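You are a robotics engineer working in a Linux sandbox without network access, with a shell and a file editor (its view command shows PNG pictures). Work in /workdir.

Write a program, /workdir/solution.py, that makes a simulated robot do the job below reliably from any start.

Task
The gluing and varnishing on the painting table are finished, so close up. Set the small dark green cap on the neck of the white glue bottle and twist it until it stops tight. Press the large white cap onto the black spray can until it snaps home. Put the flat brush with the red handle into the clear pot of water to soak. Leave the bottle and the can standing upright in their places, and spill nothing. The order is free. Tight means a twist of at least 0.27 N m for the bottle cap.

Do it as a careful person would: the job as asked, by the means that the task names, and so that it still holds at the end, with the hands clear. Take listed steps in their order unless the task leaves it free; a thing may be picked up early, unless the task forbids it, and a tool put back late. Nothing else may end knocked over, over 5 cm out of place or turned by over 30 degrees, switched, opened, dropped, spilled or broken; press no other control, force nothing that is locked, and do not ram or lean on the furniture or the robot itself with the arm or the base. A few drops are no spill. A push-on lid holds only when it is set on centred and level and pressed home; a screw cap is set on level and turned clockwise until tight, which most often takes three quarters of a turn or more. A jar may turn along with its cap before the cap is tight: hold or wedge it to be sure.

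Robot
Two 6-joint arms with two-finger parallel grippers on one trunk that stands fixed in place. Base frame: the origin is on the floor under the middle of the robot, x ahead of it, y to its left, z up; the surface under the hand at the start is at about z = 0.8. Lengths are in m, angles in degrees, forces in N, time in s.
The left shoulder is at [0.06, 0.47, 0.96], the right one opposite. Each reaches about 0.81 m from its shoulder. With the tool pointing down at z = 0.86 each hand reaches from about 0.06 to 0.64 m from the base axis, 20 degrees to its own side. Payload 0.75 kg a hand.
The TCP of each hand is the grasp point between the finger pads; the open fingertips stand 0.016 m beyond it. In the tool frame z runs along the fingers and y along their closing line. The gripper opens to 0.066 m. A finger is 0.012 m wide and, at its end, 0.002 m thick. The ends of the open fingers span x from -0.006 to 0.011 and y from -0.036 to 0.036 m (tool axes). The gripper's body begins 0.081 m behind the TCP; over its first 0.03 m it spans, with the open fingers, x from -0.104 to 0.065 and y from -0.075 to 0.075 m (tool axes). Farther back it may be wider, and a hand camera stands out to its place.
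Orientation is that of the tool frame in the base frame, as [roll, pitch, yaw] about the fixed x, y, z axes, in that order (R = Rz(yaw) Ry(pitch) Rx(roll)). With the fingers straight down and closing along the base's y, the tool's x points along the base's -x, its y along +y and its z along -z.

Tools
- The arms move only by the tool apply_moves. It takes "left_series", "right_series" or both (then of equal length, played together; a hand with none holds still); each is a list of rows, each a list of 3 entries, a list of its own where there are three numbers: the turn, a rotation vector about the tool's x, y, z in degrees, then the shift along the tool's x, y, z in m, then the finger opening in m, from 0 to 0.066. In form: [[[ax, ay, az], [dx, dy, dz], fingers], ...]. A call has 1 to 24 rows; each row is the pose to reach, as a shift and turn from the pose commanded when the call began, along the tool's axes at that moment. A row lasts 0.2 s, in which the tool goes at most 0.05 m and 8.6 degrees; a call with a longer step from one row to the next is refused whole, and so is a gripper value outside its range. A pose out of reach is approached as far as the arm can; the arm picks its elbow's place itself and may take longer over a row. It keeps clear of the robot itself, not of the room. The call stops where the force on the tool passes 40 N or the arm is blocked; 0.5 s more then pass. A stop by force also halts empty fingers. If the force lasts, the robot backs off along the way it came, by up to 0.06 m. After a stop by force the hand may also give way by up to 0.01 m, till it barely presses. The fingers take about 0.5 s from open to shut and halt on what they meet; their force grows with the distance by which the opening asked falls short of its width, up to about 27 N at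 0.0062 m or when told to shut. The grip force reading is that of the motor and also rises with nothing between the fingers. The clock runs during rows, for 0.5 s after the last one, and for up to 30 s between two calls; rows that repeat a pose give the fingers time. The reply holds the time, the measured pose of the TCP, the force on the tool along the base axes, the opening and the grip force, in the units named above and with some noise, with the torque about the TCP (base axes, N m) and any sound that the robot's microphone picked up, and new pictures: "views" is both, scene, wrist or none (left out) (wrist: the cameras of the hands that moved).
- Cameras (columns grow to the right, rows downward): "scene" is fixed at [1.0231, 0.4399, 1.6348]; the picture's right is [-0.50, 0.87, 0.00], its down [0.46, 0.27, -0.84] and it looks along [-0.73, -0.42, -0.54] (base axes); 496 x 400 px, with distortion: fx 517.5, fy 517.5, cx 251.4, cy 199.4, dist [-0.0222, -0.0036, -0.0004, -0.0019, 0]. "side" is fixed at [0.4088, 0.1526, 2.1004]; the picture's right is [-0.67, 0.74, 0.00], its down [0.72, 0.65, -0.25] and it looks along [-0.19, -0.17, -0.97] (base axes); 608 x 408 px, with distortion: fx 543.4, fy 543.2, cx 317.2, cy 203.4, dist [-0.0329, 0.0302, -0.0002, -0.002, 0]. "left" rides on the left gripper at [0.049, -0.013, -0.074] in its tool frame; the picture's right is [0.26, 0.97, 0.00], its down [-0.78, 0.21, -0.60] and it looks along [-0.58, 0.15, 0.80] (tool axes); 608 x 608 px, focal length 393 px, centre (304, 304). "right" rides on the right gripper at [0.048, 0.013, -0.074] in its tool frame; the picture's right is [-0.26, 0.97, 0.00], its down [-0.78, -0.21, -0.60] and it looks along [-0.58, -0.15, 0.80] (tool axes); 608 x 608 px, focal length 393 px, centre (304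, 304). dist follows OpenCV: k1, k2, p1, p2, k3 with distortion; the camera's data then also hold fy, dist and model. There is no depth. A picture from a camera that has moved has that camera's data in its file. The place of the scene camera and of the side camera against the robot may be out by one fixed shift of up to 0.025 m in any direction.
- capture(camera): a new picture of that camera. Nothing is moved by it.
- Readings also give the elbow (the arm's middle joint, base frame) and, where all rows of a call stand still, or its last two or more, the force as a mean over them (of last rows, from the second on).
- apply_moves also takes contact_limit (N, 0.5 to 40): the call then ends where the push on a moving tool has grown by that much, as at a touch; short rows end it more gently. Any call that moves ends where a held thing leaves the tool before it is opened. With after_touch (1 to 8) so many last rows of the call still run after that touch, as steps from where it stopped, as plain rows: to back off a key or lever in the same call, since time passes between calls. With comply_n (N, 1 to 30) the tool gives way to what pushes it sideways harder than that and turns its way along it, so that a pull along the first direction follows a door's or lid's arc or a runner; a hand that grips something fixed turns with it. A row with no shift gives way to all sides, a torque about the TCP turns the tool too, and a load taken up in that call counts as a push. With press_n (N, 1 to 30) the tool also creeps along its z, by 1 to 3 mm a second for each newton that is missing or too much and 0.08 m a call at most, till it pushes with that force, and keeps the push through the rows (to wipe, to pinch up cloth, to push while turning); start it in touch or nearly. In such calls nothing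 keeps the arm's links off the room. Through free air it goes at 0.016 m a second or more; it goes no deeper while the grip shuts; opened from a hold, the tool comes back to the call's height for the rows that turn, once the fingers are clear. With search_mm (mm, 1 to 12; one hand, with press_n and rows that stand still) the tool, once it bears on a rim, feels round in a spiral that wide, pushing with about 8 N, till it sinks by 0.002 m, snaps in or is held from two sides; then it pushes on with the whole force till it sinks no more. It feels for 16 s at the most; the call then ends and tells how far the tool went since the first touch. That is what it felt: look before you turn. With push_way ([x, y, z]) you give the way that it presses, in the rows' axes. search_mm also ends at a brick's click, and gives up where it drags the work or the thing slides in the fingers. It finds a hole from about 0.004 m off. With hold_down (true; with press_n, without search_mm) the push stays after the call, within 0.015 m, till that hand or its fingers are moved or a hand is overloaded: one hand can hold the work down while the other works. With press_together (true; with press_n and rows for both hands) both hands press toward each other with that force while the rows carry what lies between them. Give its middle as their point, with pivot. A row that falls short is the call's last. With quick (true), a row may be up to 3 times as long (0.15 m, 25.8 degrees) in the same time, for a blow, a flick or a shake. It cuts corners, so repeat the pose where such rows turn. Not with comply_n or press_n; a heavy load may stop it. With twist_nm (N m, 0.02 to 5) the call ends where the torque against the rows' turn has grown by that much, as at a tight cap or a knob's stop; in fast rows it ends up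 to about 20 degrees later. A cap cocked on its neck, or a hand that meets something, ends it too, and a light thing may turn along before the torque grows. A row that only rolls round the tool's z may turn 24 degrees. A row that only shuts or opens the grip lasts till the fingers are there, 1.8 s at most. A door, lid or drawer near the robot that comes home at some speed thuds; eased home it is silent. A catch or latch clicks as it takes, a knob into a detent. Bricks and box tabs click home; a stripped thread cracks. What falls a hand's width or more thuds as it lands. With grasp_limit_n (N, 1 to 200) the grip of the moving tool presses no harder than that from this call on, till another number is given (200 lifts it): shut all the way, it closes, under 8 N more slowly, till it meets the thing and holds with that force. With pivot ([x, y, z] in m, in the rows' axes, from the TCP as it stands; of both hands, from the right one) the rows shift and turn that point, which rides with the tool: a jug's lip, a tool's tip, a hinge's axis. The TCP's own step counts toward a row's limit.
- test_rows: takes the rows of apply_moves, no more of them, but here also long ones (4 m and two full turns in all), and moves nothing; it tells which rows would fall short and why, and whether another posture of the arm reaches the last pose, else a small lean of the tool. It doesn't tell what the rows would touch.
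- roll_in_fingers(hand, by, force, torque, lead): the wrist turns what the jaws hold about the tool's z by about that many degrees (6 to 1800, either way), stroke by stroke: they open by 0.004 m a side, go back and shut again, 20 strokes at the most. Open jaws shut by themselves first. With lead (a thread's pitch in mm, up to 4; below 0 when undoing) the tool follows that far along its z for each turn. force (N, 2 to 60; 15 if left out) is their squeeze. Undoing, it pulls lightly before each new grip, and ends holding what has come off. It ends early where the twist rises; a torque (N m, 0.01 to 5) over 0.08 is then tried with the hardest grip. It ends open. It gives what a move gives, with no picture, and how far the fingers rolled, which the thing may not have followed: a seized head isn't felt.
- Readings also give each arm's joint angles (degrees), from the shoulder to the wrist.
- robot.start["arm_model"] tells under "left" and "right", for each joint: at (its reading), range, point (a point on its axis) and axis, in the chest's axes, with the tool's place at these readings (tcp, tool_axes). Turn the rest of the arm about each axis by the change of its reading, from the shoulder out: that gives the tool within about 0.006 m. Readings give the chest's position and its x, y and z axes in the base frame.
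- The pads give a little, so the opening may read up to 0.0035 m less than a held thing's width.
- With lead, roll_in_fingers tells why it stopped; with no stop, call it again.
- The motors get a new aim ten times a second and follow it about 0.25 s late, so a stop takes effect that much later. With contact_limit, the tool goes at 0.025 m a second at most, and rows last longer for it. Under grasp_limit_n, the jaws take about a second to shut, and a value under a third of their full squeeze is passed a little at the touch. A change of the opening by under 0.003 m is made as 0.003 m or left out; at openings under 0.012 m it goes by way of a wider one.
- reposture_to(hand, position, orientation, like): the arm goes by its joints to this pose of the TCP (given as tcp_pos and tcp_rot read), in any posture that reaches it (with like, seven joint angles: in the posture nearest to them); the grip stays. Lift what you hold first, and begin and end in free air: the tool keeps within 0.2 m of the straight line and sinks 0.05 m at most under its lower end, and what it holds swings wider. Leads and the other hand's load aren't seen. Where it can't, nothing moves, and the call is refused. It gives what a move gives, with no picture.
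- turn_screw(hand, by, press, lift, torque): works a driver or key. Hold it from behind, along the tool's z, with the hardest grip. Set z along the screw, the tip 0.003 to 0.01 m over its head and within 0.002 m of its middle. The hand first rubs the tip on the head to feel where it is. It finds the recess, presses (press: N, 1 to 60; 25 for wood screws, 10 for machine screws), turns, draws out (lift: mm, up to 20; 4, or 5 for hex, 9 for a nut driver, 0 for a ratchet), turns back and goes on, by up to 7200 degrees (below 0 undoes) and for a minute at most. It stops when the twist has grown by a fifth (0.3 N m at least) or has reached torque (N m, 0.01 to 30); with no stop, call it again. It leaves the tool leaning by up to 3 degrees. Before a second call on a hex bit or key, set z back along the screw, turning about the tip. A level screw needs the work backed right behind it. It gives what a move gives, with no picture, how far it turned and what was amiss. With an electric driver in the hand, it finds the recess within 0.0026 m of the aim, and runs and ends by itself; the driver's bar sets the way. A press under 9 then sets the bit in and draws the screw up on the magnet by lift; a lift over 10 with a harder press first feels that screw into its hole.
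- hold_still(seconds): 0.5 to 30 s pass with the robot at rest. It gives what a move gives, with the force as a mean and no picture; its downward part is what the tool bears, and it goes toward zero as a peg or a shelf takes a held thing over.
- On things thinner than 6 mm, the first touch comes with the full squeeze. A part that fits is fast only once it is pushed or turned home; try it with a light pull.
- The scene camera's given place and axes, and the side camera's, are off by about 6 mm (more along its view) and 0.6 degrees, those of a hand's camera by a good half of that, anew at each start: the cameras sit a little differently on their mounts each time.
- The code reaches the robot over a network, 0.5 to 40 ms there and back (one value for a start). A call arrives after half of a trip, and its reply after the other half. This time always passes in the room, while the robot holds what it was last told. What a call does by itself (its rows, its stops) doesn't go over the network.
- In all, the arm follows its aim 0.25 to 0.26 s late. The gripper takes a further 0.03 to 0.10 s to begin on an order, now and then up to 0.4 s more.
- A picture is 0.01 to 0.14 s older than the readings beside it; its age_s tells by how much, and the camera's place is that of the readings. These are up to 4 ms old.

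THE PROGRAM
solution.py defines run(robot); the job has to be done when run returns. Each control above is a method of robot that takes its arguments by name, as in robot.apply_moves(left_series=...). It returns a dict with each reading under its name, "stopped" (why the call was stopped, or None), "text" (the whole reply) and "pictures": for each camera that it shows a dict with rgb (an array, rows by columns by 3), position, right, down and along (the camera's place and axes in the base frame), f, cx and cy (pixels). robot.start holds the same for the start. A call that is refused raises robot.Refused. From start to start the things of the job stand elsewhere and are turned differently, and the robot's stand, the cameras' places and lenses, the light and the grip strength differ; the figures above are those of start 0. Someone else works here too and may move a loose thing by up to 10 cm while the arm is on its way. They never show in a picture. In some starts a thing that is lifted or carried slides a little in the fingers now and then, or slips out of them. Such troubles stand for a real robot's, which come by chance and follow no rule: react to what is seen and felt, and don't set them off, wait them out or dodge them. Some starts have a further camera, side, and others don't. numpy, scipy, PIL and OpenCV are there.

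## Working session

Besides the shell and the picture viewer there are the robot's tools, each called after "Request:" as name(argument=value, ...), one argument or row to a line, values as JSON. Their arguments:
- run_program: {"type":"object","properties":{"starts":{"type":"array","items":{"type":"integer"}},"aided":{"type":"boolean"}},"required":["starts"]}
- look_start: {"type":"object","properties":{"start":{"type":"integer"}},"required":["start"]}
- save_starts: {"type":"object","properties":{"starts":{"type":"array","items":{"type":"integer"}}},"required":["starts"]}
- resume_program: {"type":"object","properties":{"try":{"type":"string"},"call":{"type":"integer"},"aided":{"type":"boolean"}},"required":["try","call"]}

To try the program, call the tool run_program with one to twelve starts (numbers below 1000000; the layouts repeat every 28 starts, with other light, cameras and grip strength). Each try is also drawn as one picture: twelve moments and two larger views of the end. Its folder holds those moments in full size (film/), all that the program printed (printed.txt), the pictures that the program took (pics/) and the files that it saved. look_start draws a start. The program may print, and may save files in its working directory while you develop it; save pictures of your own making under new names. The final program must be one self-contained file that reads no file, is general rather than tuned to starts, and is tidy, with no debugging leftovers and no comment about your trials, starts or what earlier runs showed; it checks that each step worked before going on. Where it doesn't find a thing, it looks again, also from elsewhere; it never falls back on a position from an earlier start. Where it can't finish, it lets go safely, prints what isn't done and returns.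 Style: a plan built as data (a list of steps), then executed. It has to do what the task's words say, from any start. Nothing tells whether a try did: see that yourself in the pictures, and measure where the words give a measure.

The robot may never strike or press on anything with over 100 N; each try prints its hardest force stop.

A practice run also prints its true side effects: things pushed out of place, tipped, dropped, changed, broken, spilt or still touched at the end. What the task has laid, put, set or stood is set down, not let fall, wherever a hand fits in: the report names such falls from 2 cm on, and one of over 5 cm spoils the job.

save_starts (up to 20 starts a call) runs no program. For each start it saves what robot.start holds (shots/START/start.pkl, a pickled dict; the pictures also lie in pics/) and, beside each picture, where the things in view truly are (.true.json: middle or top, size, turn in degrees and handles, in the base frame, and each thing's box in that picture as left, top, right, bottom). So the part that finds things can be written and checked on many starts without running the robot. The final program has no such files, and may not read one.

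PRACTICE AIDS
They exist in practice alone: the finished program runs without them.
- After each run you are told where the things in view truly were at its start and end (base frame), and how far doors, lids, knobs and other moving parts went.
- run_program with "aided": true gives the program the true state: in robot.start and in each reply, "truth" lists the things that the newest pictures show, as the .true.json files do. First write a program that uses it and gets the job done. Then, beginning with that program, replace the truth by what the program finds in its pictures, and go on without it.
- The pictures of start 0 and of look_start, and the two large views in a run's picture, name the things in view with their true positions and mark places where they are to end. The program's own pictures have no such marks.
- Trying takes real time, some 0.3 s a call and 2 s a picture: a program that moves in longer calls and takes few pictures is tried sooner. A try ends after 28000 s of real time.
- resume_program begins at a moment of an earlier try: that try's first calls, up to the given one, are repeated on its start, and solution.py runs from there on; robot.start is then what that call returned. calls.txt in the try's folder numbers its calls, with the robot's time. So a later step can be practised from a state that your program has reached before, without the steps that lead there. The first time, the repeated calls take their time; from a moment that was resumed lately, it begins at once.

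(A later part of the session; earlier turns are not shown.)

View /workdir/view/a.png

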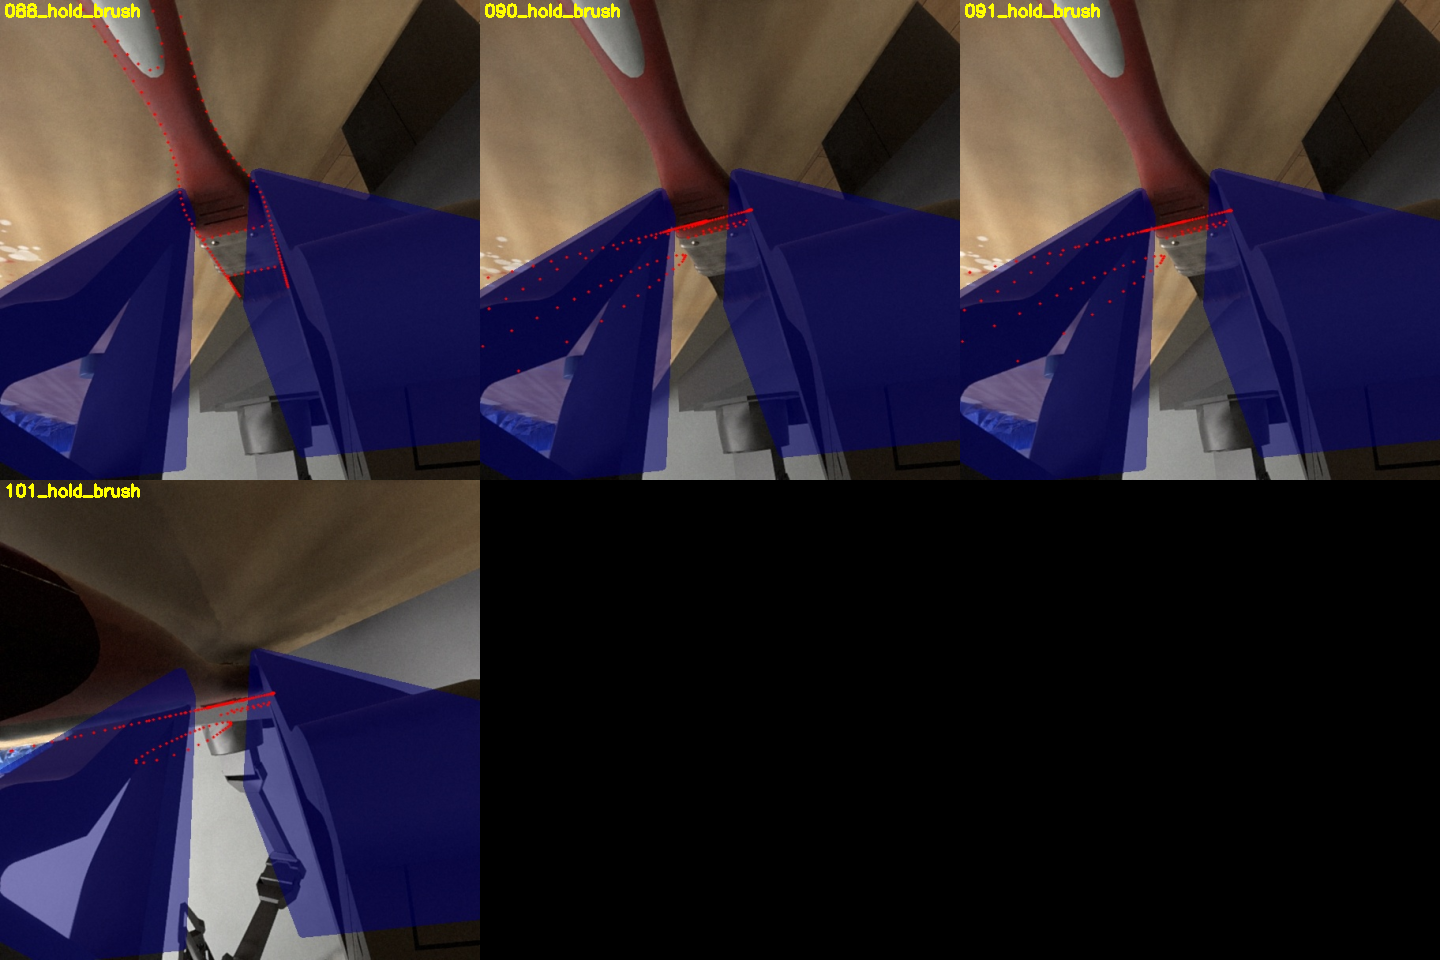

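```bash
cd /workdir/dev; wc -l src/*.py; cat src/7_job.py
```

```text
  129 src/1_geometry.py
  407 src/2_arm.py
  135 src/3_vision.py
   89 src/4_calibration.py
  184 src/5_things.py
  314 src/6_scene.py
  356 src/7_job.py
   53 src/8_plan.py
 1667 total
# ---------------------------------------------------------------- the job

CAN_RIM, CAP_SEAT, CAP_TIGHT = 0.189, 0.148, 0.143  # heights of the caps' lower edges once on
CAP_GRIP = 0.02  # the tool's height over the bottle cap's lower edge
NECK_SHIFTS = [turn('z', 137.5 * k) @ [0.0009 * k ** 0.5, 0, 0] for k in range(14)]  # a spiral
RIM_SHIFTS = np.array([(0, 0, 0), (2, 0, 0), (0, 2, 0), (0, -2, 0), (-2, 0, 0)]) / 1000
BRUSH_LEANS = (20, 25, 12)
BRUSH_RESTS = [(31, 0.036), (23, 0.016), (15, -0.002)]  # lean and tip's place once it is let go
WRIST_BENT_BACK = [0, 0, 0, 0, -40, 0]
STROKE = 288  # how far the wrist rolls in one go
TIGHT = 0.27  # N m
SPOT_SHIFTS = sorted((np.array([x, y, 0]) * 0.02 for x in range(-13, 8) for y in range(-13, 11)),
                     key=np.linalg.norm)


def from_above(arm, point, tilts=(0,)):
    """Ways for a hand to come down on a point: their costs and tool axes."""
    outward = bearing(point - arm.shoulder)
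    return [(2e-4 * tilt + 4e-5 * abs(angle), pointing(outward + angle, tilt))
            for tilt in tilts for angle in range(-150, 151, 10)]


def brush_grasps(places, tilts):
    """Grasps across the lying brush, in its own frame, with their costs."""
    return [(2e-4 * abs(tilt - 25) + 0.1 * abs(x - places[0]),
             Pose([x, 0, Brush.height / 2], pointing(0, tilt, roll)) @ Pose(-PAD_TIP))
            for x in places for tilt in tilts for roll in (0, 180)]


def leaning_brush(lean, ahead, height):
    """The pose in a pot of a brush that leans back, with its tip so far ahead of the middle."""
    R = turn('y', 90 - lean)
    return Pose([ahead, 0, height] - R @ Brush.TIP, R)


def placing(arm, R, point):
    """The tool pose, with axes close to R, at which the held thing stands level on a point."""
    R = swing(R @ arm.hold.axis, UP) @ R
    return Pose(point - R @ arm.hold.p, R)


def backward(pose):
    """The level direction of the hand's camera side."""
    return unit(np.cross(pose.R[:, 1], -UP))


def best_arm(arms, plan):
    """The arm for which plan(arm) finds the best move, or None."""
    scores = {}
    for arm in arms:
        with suppress(Trouble):
            scores[arm] = plan(arm).score
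    return max(scores, key=scores.get, default=None)


class Job(Scene):
    def __init__(self, robot):
        super().__init__(robot)
        self.can, self.can_cap = self.things['can'], self.things['can cap']
        self.bottle, self.bottle_cap = self.things['bottle'], self.things['bottle cap']
        self.pot, self.brush = self.things['pot'], self.things['brush']
        self.twister = None  # the arm that screws the bottle cap on
        self.is_tight = False

    # Moving a thing to where there is room to work on it

    def is_on_table(self, thing, shift):
        """Whether a thing can be shifted so without coming close to the table's edge."""
        return shift[0] >= min(0, self.table_edge + 0.015 - self.cloud(thing)[:, 0].min())

    def low_way(self, arm, thing, spot):
        """Shifts that take a thing to a spot, just above the table."""
        obstacles, shift = self.obstacles(arm, thing), (spot - thing.pose.p) * [1, 1, 0]
        cloud = thing.pose(thing.shape.points[::3])
        room = min(0.012, 0.8 * obstacles.gaps(cloud).min())
        for height, bend in product((0.012, 0.04), (0, 0.05, -0.05, 0.1, -0.1)):
            middle = shift / 2 + bend * unit(np.cross(UP, shift))
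            way = [height * UP, height * UP + middle, height * UP + shift, shift]
            if (self.is_on_table(thing, np.minimum(middle, shift))
                    and obstacles.gaps(cloud + polyline(way, 0.01)[0][:, None]).min() > room):
                return way
        raise Trouble(f'there is no clear way for the {thing.name}')

    def plan_carry(self, arm, thing, spot):
        """A grasp with which the brush or the bottle can be carried to a spot."""
        if thing is self.brush:
            grasps = [(cost, thing.pose @ grasp)
                      for cost, grasp in brush_grasps((-0.05, 0.015, 0.045), range(-40, 41, 20))]
        else:
            top = thing.pose.p + UP * (thing.shape.height - 0.009)
            grasps = [(cost, Pose(top, R) @ Pose(-PAD_END))
                      for cost, R in from_above(arm, top, (0, 12, 24, 36, 48))]
        way = [0.025 * UP, 0 * UP, *self.low_way(arm, thing, spot)]
        options = [(cost, [grasp.shifted(shift) for shift in way]) for cost, grasp in grasps]
        move = self.obstacles(arm, thing, opening=SMALL_OPENING).choose(options)
        return replace(move, poses=move.poses[:2])

    def carry(self, arm, thing, spot):
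        """Move a thing in short stages, so that it is lifted again if it sinks in the jaws."""
        self.pick_up(arm, thing, lambda: self.plan_carry(arm, thing, spot), SMALL_OPENING, 0.012)
        thing.home = thing.home or thing.pose
        way = self.low_way(arm, thing, spot)[:-1]
        for shift in (way[0], *polyline(way, 0.04)[0], way[-1]):
            arm.reach(thing.pose.shifted(shift) @ arm.hold.inverse(), 0.4, 0.004)
            self.check_hold(arm, self.snap(arm))
        thing.pose = thing.pose.over(spot)
        self.set_down(arm)
        self.confirm(arm, thing)

    def make_room(self, thing, suits, arms):
        """Unless suits(room) holds where a thing is, carry it to the nearest spot where it does."""
        here = thing.pose

        def suits_at(shift, room):
            thing.pose = here.shifted(shift)
            suitable, thing.pose = suits(room), here
            return suitable

        if suits(0.012):
            return
        for room, farthest in ((0.018, 0.15), (0.014, 0.3), (LEAST_ROOM, 0.3)):
            for shift in SPOT_SHIFTS:
                if (np.linalg.norm(shift) <= farthest and self.is_on_table(thing, shift)
                        and suits_at(shift, room)):
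                    if not shift.any():
                        return
                    spot = here.p + shift
                    carrier = best_arm(arms, lambda arm: self.plan_carry(arm, thing, spot))
                    if carrier:
                        self.carry(carrier, thing, spot)
                        if not suits(LEAST_ROOM):
                            raise Trouble(f'the {thing.name} came to stand off its new spot')
                        return
        raise Trouble(f'there is no spot with room to work on the {thing.name}')

    # Both caps

    def offer_cap(self, arm, vessel, height, shift=(0, 0, 0)):
        """Bring the held cap down level to a height on its vessel.

        The shift takes it off centre: toward the hand's camera side, and along the closing line.
        """
        def plan():
            tilt = turn('y', np.degrees(np.arcsin(arm.hold.axis[0])))
            points = [vessel.pose.p + UP * z for z in (vessel.shape.height + 0.015, height)]
            options = [(cost, [placing(arm, R @ tilt, point + R @ shift) for point in points])
                       for cost, R in from_above(arm, vessel.pose.p)]
            return self.obstacles(arm, vessel).choose(options)

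        self.deliver(arm, vessel, plan)

    @staticmethod
    def depth(arm, vessel):
        """The height of the held cap's lower edge on its vessel."""
        return (arm.pose @ arm.hold).p[2] - vessel.pose.p[2]

    def leave_cap(self, arm, vessel, height):
        """Let go of the cap and see that it stays on. It is part of the vessel from then on."""
        cap, place = arm.held, arm.held.pose
        arm.press(1, 5)
        self.let_go(arm, 0.05, UP)
        del self.things[cap.name]
        view = self.unhidden(self.snap(arm), vessel)
        pose, capped = track(cap.shape, vessel.pose, vessel.spread, view, Pose(height * UP))
        _, bare = track(vessel.shape, vessel.pose, vessel.spread, view)
        if capped < min(SURELY_SEEN, bare):
            self.things[cap.name], cap.pose = cap, place
            raise Trouble(f'the {cap.name} did not stay on')
        vessel.pose = vessel.pose.over(pose.p)
        vessel.shape, cap.on_table = vessel.shape.with_cap(cap.shape, height), False

    # The spray can

    def take_can_cap(self):
        """The cap is nearly as wide as the jaws, so they sweep onto it from the side."""
        arm, cap = self.nearest_arm(self.can_cap.pose.p), self.can_cap
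        over_can = self.can.pose.p + UP * 0.33
        for tilt in range(0, 61, 10):
            posture = arm.solve(Pose(over_can, pointing(bearing(over_can - arm.shoulder), tilt)))
            if posture is not None and arm.at_ease(posture):
                break

        def plan():
            point, options = cap.pose.p + UP * 0.042, []
            for cost, R in from_above(arm, point, [tilt, tilt + 15, tilt + 30]):
                grasp = Pose(point, R) @ Pose(-PAD_MIDDLE)
                beside = grasp.shifted(0.03 * backward(grasp))
                options.append((cost, [beside.shifted(0.04 * UP), beside, grasp]))
            return self.obstacles(arm, cap, opening=FULLY_OPEN).choose(options)

        self.pick_up(arm, cap, plan, FULLY_OPEN)

    def press_can_cap(self):
        """Press the cap until it snaps. If it rides on the rim, lift it and try just beside."""
        arm, can = self.bearer(self.can_cap), self.can

        def has_snapped():
            return 'snap' in arm.reports

        arm.reports = ''
        creep = 0.0005 + 0.009 * arm.hold.axis[0] ** 2  # a leaning hand slips forward as it presses
        for shift in RIM_SHIFTS + [creep, 0, 0]:
            self.offer_cap(arm, can, CAN_RIM + 0.008, shift)
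            arm.press_until(lambda: has_snapped() or self.depth(arm, can) < CAN_RIM - 0.007,
                            range(2, 15, 2))
            if has_snapped():
                return self.leave_cap(arm, can, CAN_RIM)
            arm.press(1, 5)
            arm.reach(arm.pose.shifted(0.06 * UP), 0.4, 0.005)
        raise Trouble('the can cap did not snap home')

    # The brush

    def plan_dip(self, arm, hold, leans=BRUSH_LEANS, step=5):
        """The brush goes in at the pot's middle and ends leaning away from the hand."""
        pot, options = self.pot, []
        for angle, lean in product(range(-150, 151, step), leans):
            frame = Pose(pot.pose.p, turn('z', bearing(arm.shoulder - pot.pose.p) + angle))
            stances = (leaning_brush(lean, 0, pot.shape.height + 0.02),
                       leaning_brush(lean, (lean - 5) / 1000, 0.011))
            options.append((6e-5 * abs(angle) + 1e-3 * abs(lean - leans[0]),
                            [frame @ stance @ hold.inverse() for stance in stances]))
        return self.obstacles(arm, self.brush, opening=SMALL_OPENING).choose(options)

    def dipping_grasps(self, arm):
        """The grasps on the handle with which this arm can dip the brush."""
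        options = []
        for cost, grasp in brush_grasps((-0.05, -0.065), range(0, 51, 10)):
            with suppress(Trouble):
                room = self.plan_dip(arm, grasp.inverse(), BRUSH_LEANS[:1], 15).room
                options.append((cost + max(AMPLE_ROOM - room, 0), grasp))
        return options

    def take_brush(self):
        brush, grasps = self.brush, {arm: self.dipping_grasps(arm) for arm in self.arms}

        def plan(arm, room=LEAST_ROOM):
            options = [(cost, [(brush.pose @ grasp).shifted(0.025 * UP), brush.pose @ grasp])
                       for cost, grasp in grasps[arm]]
            return self.obstacles(arm, brush, opening=SMALL_OPENING).choose(options, least=room)

        def taker(room=LEAST_ROOM):
            return best_arm(self.arms, lambda arm: plan(arm, room))

        self.make_room(brush, taker, self.arms)
        arm = taker() or self.nearest_arm(brush.pose.p)
        self.park(self.partner(arm))
        self.pick_up(arm, brush, lambda: plan(arm), SMALL_OPENING, 0.04)

    def dip_brush(self):
        arm, brush = self.bearer(self.brush), self.brush
        self.deliver(arm, self.pot, lambda: self.plan_dip(arm, arm.hold))
        self.let_go(arm, 0.06)
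        frame = Pose(self.pot.pose.p, turn('z', bearing(brush.pose.R[:, 0])))
        view, spread = self.snap(arm), np.array([0.003, 0.003, 0.002, 2, 2, 12])
        brush.pose, support = best_fit(
            track(brush.shape, frame, spread, view, leaning_brush(lean, ahead, 0.006))
            for lean, ahead in BRUSH_RESTS)
        if support < SEEN or not brush.shape.has_colour([view], brush.pose):
            self.search([brush])
        if brush.pose.p[2] < TABLE + 0.05:
            raise Trouble('the brush does not stand in the pot')
        brush.on_table = False

    # The glue bottle

    def plan_cap_grasp(self, arm):
        point = self.bottle_cap.pose.p + UP * CAP_GRIP
        options = [(cost, [Pose(point + 0.02 * UP, R), Pose(point, R)])
                   for cost, R in from_above(arm, point)]
        return self.obstacles(arm, self.bottle_cap, opening=SMALL_OPENING).choose(options)

    def plan_side_grasp(self, arm, least=LEAST_ROOM):
        point, options = self.bottle.pose.p + UP * 0.078, []
        for angle in range(-40, 41, 8):
            grasp = Pose(point, pointing(bearing(point - arm.shoulder) + angle, 82))
            grasp = grasp @ Pose(-PAD_MIDDLE + [0, 0, 0.004])
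            options.append((1e-4 * abs(angle), [grasp @ Pose([0, 0, -0.06]), grasp]))
        obstacles = self.obstacles(arm, self.bottle, self.bottle_cap, opening=FULLY_OPEN)
        return obstacles.choose(options, WRIST_BENT_BACK, least)

    def plan_screwing(self, arm):
        """Come down on the cap with the wrist wound up and with room for a whole stroke."""
        point = self.bottle.pose.p + UP * (CAP_SEAT + CAP_GRIP)
        R = pointing(bearing(point - arm.shoulder), 0, -STROKE / 2 - 6)
        poses = [Pose(point + 0.025 * UP, R)] + [Pose(point, R @ turn('z', roll))
                                                 for roll in np.linspace(0, STROKE + 12, 4)]
        move = self.obstacles(arm, self.bottle, opening=SMALL_OPENING).choose([(0, poses)])
        return replace(move, poses=poses[:2])

    def bring_bottle(self):
        """Have the bottle stand where one hand can hold it while the other screws the cap on."""
        arm = self.twister = self.nearest_arm(self.bottle.pose.p)

        def suits(room):
            with suppress(Trouble):
                self.plan_side_grasp(self.partner(arm), room)
                return self.plan_screwing(arm).room > room and (
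                    not self.bottle_cap.on_table or self.plan_cap_grasp(arm).room > room)

        self.make_room(self.bottle, suits, [arm])

    def take_bottle_cap(self):
        arm = self.twister
        self.pick_up(arm, self.bottle_cap, lambda: self.plan_cap_grasp(arm), SMALL_OPENING)

    def set_bottle_cap(self):
        arm, bottle = self.twister, self.bottle
        self.offer_cap(arm, bottle, bottle.shape.height + 0.003)
        centred = arm.pose
        for shift in NECK_SHIFTS:
            arm.reach(centred.shifted(shift), 0.3, 0.0007)
            if arm.press_until(lambda: self.depth(arm, bottle) < CAP_SEAT + 0.004, (2, 3, 4)):
                return self.leave_cap(arm, bottle, CAP_SEAT)
            arm.reach(centred.shifted(shift + 0.003 * UP), 0.3)
        raise Trouble('the bottle cap did not slip over the neck')

    def hold_bottle(self):
        arm = self.partner(self.twister)
        self.close_on(arm, self.bottle, lambda: self.plan_side_grasp(arm), FULLY_OPEN)

    def screw_bottle_cap(self):
        """Turn the cap stroke by stroke until it is tight. The pads slip, sparing the thread."""
        arm, twists = self.twister, []
        self.close_on(arm, self.bottle, lambda: self.plan_screwing(arm), SMALL_OPENING)
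        start = arm.pose
        for stroke in range(1, 6):
            for _ in range(8):
                arm.press(5, 4, arm.clockwise(STROKE / 8))
                if self.partner(arm).is_empty():
                    raise Trouble('the bottle gave way while its cap was turned')
                twists.append(arm.moment[2])
                friction = min(np.median(twists), 0.15)
                if twists[-1] - friction > TIGHT + 0.05:
                    arm.press(5, 3, arm.clockwise(12))
                    self.bottle.shape = SHAPES['bottle'].with_cap(SHAPES['bottle cap'], CAP_TIGHT)
                    self.is_tight = True
                    return
            arm.jaws(SMALL_OPENING)
            arm.roll(-STROKE)
            arm.reach(start.shifted(-0.002 * min(stroke, 2) * UP), 0.3, 0.001)
            arm.jaws(0.0)
        raise Trouble('the bottle cap did not get tight')

    def release_bottle(self):
        self.let_go(self.twister)
        self.let_go(self.partner(self.twister), 0.07)
        self.confirm(self.twister, self.bottle)

    def return_bottle(self):
        if self.bottle.home and has_moved(self.bottle.home, self.bottle.pose, 0.015):
            if not (self.is_tight or self.bottle_cap.on_table):
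                raise Trouble('the bottle cannot be carried by a loose cap')
            self.carry(self.twister, self.bottle, self.bottle.home.p)
```

```bash
cd /workdir/dev; cat src/6_scene.py src/8_plan.py
```

```text
# ---------------------------------------------------------------- the scene

SURVEY = np.array([[72, 14, 50, -26, 114, -10], [52, -8, 90, -30, 102, -42],
                   [60, -28, 104, -28, 95, -62], [2, -30, 100, 25, 98, -85],
                   [10, 13, 58, 31, 108, -125], [28, 15, 55, 31, 112, 100],
                   [30, -20, 92, 0, 106, 45]], float)
PARKED = SURVEY[-1]
OTHER_ANGLES = np.array([[0, 0, 0, 0, 0, 0], [7, 0, 0, 0, -10, 25], [-7, 0, 0, 0, -10, -25]])
WORK_AREA = block((0.25, 0.55, -0.3, 0.3, 0), (0.25, 0.55, -0.3, 0.3, 0), 0.02)
GLIMPSED, SEEN, SURELY_SEEN = 0.3, 0.42, 0.55  # shares of an outline that have to lie on edges
SMALL_OPENING = 0.048  # for the bottle's neck, its cap and the brush
VANTAGE_SHIFTS = np.array([(x, y, z) for x in np.linspace(-0.15, 0.15, 13)
                           for y in np.linspace(-0.15, 0.15, 13) for z in (0.03, 0.06, 0.1, 0.14)])
VANTAGE_TURNS = [(yaw, pitch) for yaw in (0, 45, -45, 90, -90) for pitch in (0, 25, -25, 50, -50)]
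SLIP = np.array([0.005, 0.001, 0.005, 1, 5, 1])  # how a thing may shift and turn in the jaws


def has_moved(before, after, tolerance=0.008):
    step = before.offset_to(after)
    return np.linalg.norm(step[:3] * [1, 1, 0.5]) > tolerance or np.linalg.norm(step[3:]) > 5


class Thing:
    def __init__(self, name):
        self.name, self.shape = name, SHAPES[name]
        self.pose = None  # while it is held: where it is to be set down
        self.home = None  # where it was before the robot moved it
        self.on_table = True

    @property
    def spread(self):
        """How far it may be from where it was last seen."""
        return np.array([0.006, 0.006, 0.0015, 0, 0, 4 * (len(self.shape.yaws) > 1)])


class Scene:
    """Where the things and the arms are, and how to look for them and get to them."""

    def __init__(self, robot):
        self.robot = robot
        self.arms = self.left, self.right = Arm(robot, 'left'), Arm(robot, 'right')
        self.things = {name: Thing(name) for name in SHAPES}
        self.table_edge = None
        self.angles = cycle(OTHER_ANGLES)

    def bearer(self, thing):
        return next((arm for arm in self.arms if arm.held is thing), None)

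    def pose_of(self, thing):
        arm = self.bearer(thing)
        return arm.pose @ arm.hold if arm else thing.pose

    def cloud(self, thing):
        pose = self.pose_of(thing)
        return pose(thing.shape.points) if pose else WORK_AREA + UP * (TABLE + thing.shape.height)

    def others(self, *things):
        return [other for other in self.things.values() if other not in things]

    def partner(self, arm):
        return self.left if arm is self.right else self.right

    def nearest_arm(self, point):
        return min(self.arms, key=lambda arm: np.linalg.norm(point - arm.shoulder))

    def obstacles(self, arm, *spared, opening=None):
        """What is in an arm's way. The spared things do not count, be they held or not."""
        clouds = [self.cloud(thing) for thing in self.others(arm.held, *spared)]
        load = arm.load[:0] if arm.held in spared else arm.load
        return Obstacles(arm, clouds, self.partner(arm), opening or arm.width, load)

    def travel(self, arm, posture):
        arm.sweep(self.obstacles(arm).route(posture))

    def highest_first(self):
        return sorted(self.arms, key=lambda arm: -arm.pose.p[2])

    def park(self, *arms):
        for arm in arms or self.highest_first():
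            if np.abs(arm.q - PARKED).max() > 10:
                self.travel(arm, PARKED)

    # Looking

    def snap(self, arm):
        view = View(arm, self.robot.capture(camera=arm.name)['pictures'][arm.name])
        view.cover_fingers()
        return view

    def unhidden(self, view, thing):
        """A copy of the view without what stands between the camera and a thing."""
        def distance(other):
            return np.linalg.norm((self.pose_of(other).p - view.pose.p)[:2])

        view, partner = copy(view), self.partner(view.arm)
        view.free = view.free.copy()
        for other in self.others(thing):
            pose = self.pose_of(other)
            if pose and not other.shape.clear and (other is view.arm.held or (
                    thing.pose and other.shape.height > 0.1 and distance(other) < distance(thing))):
                view.cover(other.shape.points, pose)
        if partner.opening == 0:
            for finger in both_fingers(FINGER, partner.width):
                view.cover(finger, partner.pose)
        return view

    def locate(self, thing, views):
        """Find a thing anywhere on the table; tell whether it was seen."""
        views = [self.unhidden(view, thing) for view in views]
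        guesses = [guess for guess in candidates(thing.shape, views)
                   if guess.p[0] > self.table_edge and thing.shape.has_colour(views, guess)]
        for poses, needed in (([thing.pose] * bool(thing.pose), SURELY_SEEN),
                              (guesses, SEEN), ([thing.pose] * bool(thing.pose), GLIMPSED)):
            pose, support = best_fit(fit_shape(thing.shape, pose, thing.spread, views)
                                     for pose in poses)
            if support >= needed:
                thing.pose = pose
                return True
        return False

    def spot(self, thing, view):
        """Look for a thing close to its place; tell whether it was seen."""
        pose, support = track(thing.shape, thing.pose, thing.spread, self.unhidden(view, thing))
        surprise = sum(has_moved(thing.pose, pose, tolerance) for tolerance in (0.003, 0.008))
        if support < (GLIMPSED, SEEN, SURELY_SEEN)[surprise]:
            return False
        thing.pose = pose
        return True

    def confirm(self, arm, thing):
        """Make sure that a thing that was just let go stands on the table."""
        if not self.spot(thing, self.snap(arm)):
            self.search([thing])

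    def seems_gone(self, thing, view):
        """Whether a view shows a thing's place well enough, but not the thing."""
        view = self.unhidden(view, thing)
        if len(view.trace(thing.shape.outline, thing.pose)[0]) < 100:
            return False
        pose, support = track(thing.shape, thing.pose, thing.spread / 3, view)
        return support <= GLIMPSED or has_moved(thing.pose, pose)

    def look_around(self):
        """Views of the table from both hands, at new angles each time."""
        views, angles = [], next(self.angles)
        for arm in self.arms:
            self.park(self.partner(arm))
            for posture in SURVEY + angles:
                self.travel(arm, posture)
                views.append(self.snap(arm))
        self.park()
        return views

    def locate_all(self, views):
        """Bring the places of all things on the table up to date; return those that were seen."""
        return [thing for thing in self.others(self.left.held, self.right.held)
                if thing.on_table and self.locate(thing, views)]

    def survey(self):
        """Look at the table from all sides, calibrate the arms and find the things."""
        views = [View(arm, self.robot.start['pictures'][arm.name]) for arm in self.arms]
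        views += self.look_around()
        for arm in self.arms:
            calibrate_camera(arm, [view for view in views if view.arm is arm])
        for view in views:
            view.cover_fingers()
        calibrate_joints(self.arms, views)
        self.table_edge = table_edge(views)
        self.locate_all(views)

    def search(self, things):
        """Look all over the table once more for these things."""
        seen = self.locate_all(self.look_around())
        missing = [thing.name for thing in things if thing.on_table and thing not in seen]
        if missing:
            raise Trouble('did not find the ' + ' and the '.join(missing))

    def vantage(self, arm, thing, move):
        """A posture near a move's start from which the hand's camera sees the top of a thing."""
        mask = View(arm, self.robot.start['pictures'][arm.name])
        mask.cover_fingers(arm.width)
        mask.cover(arm.load, mask.tool)
        goal = move.poses[0]
        top = thing.pose(np.vstack([points[::3] for points, _ in thing.shape.marks
                                    if points[0, 2] > thing.shape.height - 0.045]))
        options = []
        for yaw, pitch in VANTAGE_TURNS:
            R = turn('z', yaw) @ goal.R @ turn('y', pitch)
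            pixels = mask.project((top - goal.p - VANTAGE_SHIFTS[:, None]) @ R, mask.tool)
            shares = mask.look_up(mask.free, pixels).mean(1)
            costs = (0.15 * (1 - shares) + 0.2 * np.linalg.norm(VANTAGE_SHIFTS, axis=1)
                     + 2e-4 * abs(yaw) + 5e-4 * abs(pitch))
            options += [(cost, [Pose(goal.p + shift, R), goal])
                        for cost, shift in zip(costs[shares > 0.5], VANTAGE_SHIFTS[shares > 0.5])]
        return self.obstacles(arm).choose(options, move.posture).posture

    def approach(self, arm, thing, plan):
        """Go close to a thing and make sure of its place.

        plan() gives the move to be made there. Its poses are returned in the thing's frame: those
        of the tool or, if the hand holds something, those of its load.
        """
        searches = 0
        for _ in range(5):
            move, before, hold = plan(), thing.pose, arm.hold if arm.held else Pose()
            self.travel(arm, self.vantage(arm, thing, move))
            view = self.snap(arm)
            slid = arm.held and self.check_hold(arm, view)
            if not self.spot(thing, view):
                searches += 1
                if searches > 1 or self.partner(arm).opening == 0:
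                    break
                self.search([thing])
            elif not slid and not has_moved(before, thing.pose):
                return [before.inverse() @ pose @ hold for pose in move.poses]
        raise Trouble(f'could not make sure where the {thing.name} is')

    # Handling

    def close_on(self, arm, thing, plan, opening):
        """Close the jaws on a thing. plan() gives the poses that lead up to the grasp."""
        if arm.opening != opening:
            arm.jaws(opening)
        *lead, short, grasp = self.approach(arm, thing, plan)
        for pose in (*lead, short):
            arm.reach(thing.pose @ pose, 0.5)
        if not self.spot(thing, self.snap(arm)):
            raise Trouble(f'the {thing.name} is not where it was')
        arm.reach(thing.pose @ short, 0.3, 0.0007)
        arm.reach(thing.pose @ grasp, 0.25)
        arm.jaws(0.0)
        if not -0.008 < arm.width - thing.shape.width_at(grasp) < 0.005:
            raise Trouble(f'the jaws missed the {thing.name}')

    def pick_up(self, arm, thing, plan, opening, height=0.025):
        self.close_on(arm, thing, plan, opening)
        arm.held, arm.hold = thing, arm.pose.inverse() @ thing.pose
        arm.reach(arm.pose.shifted(height * UP), 0.4)
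        self.check_hold(arm, self.snap(arm))

    def check_hold(self, arm, view):
        """See how the held thing sits in the jaws now; tell whether it has slid."""
        shape = arm.held.shape
        (pose, support), tilted = (
            best_fit(track(shape, view.tool, SLIP * [k, 1, k, 1, k * give, 1], view, arm.hold)
                     for k in (1, 2.5)) for give in (0.02, 1))
        if tilted[1] > support and angle_between(tilted[0].axis, pose.axis) > shape.false_tilt:
            pose, support = tilted
        if support < SEEN or arm.is_empty():
            raise Trouble(f'the {arm.held.name} does not sit properly in the jaws')
        before, arm.hold = arm.hold, view.tool.inverse() @ pose
        return has_moved(before, arm.hold, 0.004)

    def deliver(self, arm, thing, plan):
        """Take the held thing to another one, by way of the two poses that plan() gives."""
        for _ in range(3):
            above, goal = self.approach(arm, thing, plan)
            arm.reach(thing.pose @ above @ arm.hold.inverse(), 0.6)
            view = self.snap(arm)
            if not self.check_hold(arm, view) and not self.seems_gone(thing, view):
                return arm.reach(thing.pose @ goal @ arm.hold.inverse(), 0.3, 0.0007)
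        raise Trouble(f'could not line the {arm.held.name} up with the {thing.name}')

    def set_down(self, arm):
        """Lower the held thing to its place on the table and let go of it."""
        thing, place = arm.held, arm.held.pose
        with suppress(Trouble):
            self.check_hold(arm, self.snap(arm))
        arm.reach(place.shifted(0.003 * UP) @ arm.hold.inverse(), 0.4)
        arm.slide(arm.pose.shifted(-0.005 * UP), 0.15)
        self.let_go(arm, way=UP)
        thing.pose = place

    def let_go(self, arm, distance=0.04, way=None):
        """Open the jaws and draw the fingers back, along their length unless a way is given."""
        start = arm.pose
        if arm.held:
            arm.held.pose = start @ arm.hold
        arm.held = None
        arm.jaws(SMALL_OPENING if arm.width < 0.035 else FULLY_OPEN)
        way = -start.axis if way is None else way
        for inward in (0, 0.4, 1):
            goal = start.shifted(distance * (way + inward * unit(arm.shoulder - start.p)))
            if arm.line(arm.q, goal) is not None:
                return arm.reach(goal, 0.3, 0.005)

    def put_back(self, arm):
        """Take the held thing out of where it is and set it down where it came from."""
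        goal = arm.held.pose @ arm.hold.inverse()
        if np.linalg.norm((goal.p - arm.pose.p)[:2]) > 0.02:
            with suppress(Trouble):
                for _ in range(7):
                    if self.obstacles(arm).clearance([arm.q], 0.03) < 0.015:
                        arm.reach(arm.pose.shifted(0.02 * UP), 0.4)
            move = self.obstacles(arm).choose([(0, [goal.shifted(0.04 * UP), goal])], least=0)
            self.travel(arm, move.posture)
        self.set_down(arm)

    def make_safe(self):
        """Empty both hands without dropping anything, and take them out of the way."""
        for arm in self.highest_first():
            if arm.held and not arm.is_empty():
                with suppress(Trouble):
                    self.put_back(arm)
            if arm.held and not arm.is_empty():
                with suppress(Trouble):
                    arm.lower_to_touch()
            if arm.is_empty():
                arm.held = None
            if arm.opening == 0 or self.obstacles(arm).clearance([arm.q]) < 0.015:
                self.let_go(arm, 0.06)
        self.park()


# ---------------------------------------------------------------- the plan

@dataclass
class Task:
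    goal: str
    things: list  # whose places have to be known
    steps: list
    after: str = ''  # a goal that has to be reached first


SURVEYED, CAP_SET = 'survey the table', 'set the green cap on the glue bottle'
PLAN = [
    Task(SURVEYED, [], [Job.survey]),
    Task('press the white cap onto the spray can', ['can', 'can cap'],
         [Job.take_can_cap, Job.press_can_cap], after=SURVEYED),
    Task('put the brush into the pot', ['pot', 'brush'],
         [Job.park, Job.take_brush, Job.dip_brush], after=SURVEYED),
    Task(CAP_SET, ['bottle', 'bottle cap'],
         [Job.park, Job.bring_bottle, Job.take_bottle_cap, Job.set_bottle_cap], after=SURVEYED),
    Task('twist the green cap tight', ['bottle'],
         [Job.park, Job.hold_bottle, Job.screw_bottle_cap, Job.release_bottle], after=CAP_SET),
    Task('put the glue bottle back in its place', ['bottle'],
         [Job.park, Job.return_bottle], after=SURVEYED),
    Task('take the hands clear', [], [Job.park]),
]
ATTEMPTS = 6


def carry_out(job, task):
    """Run a task's steps. After any trouble: empty the hands, look afresh and begin again."""
    things = [job.things[name] for name in task.things]
    for attempt in range(ATTEMPTS):
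        try:
            if things and (attempt or not all(thing.pose for thing in things)):
                job.search(things)
            for step in task.steps:
                step(job)
            return True
        except Exception as trouble:
            print(f'Trouble while trying to {task.goal}: {trouble}.')
        try:
            job.make_safe()
        except Exception as trouble:
            print(f'Trouble while backing off: {trouble}.')
    return False


def run(robot):
    job, undone = Job(robot), []
    for task in PLAN:
        if task.after in undone or not carry_out(job, task):
            undone.append(task.goal)
    print('Not done: ' + '; '.join(undone) + '.' if undone else 'The painting table is closed up.')
```

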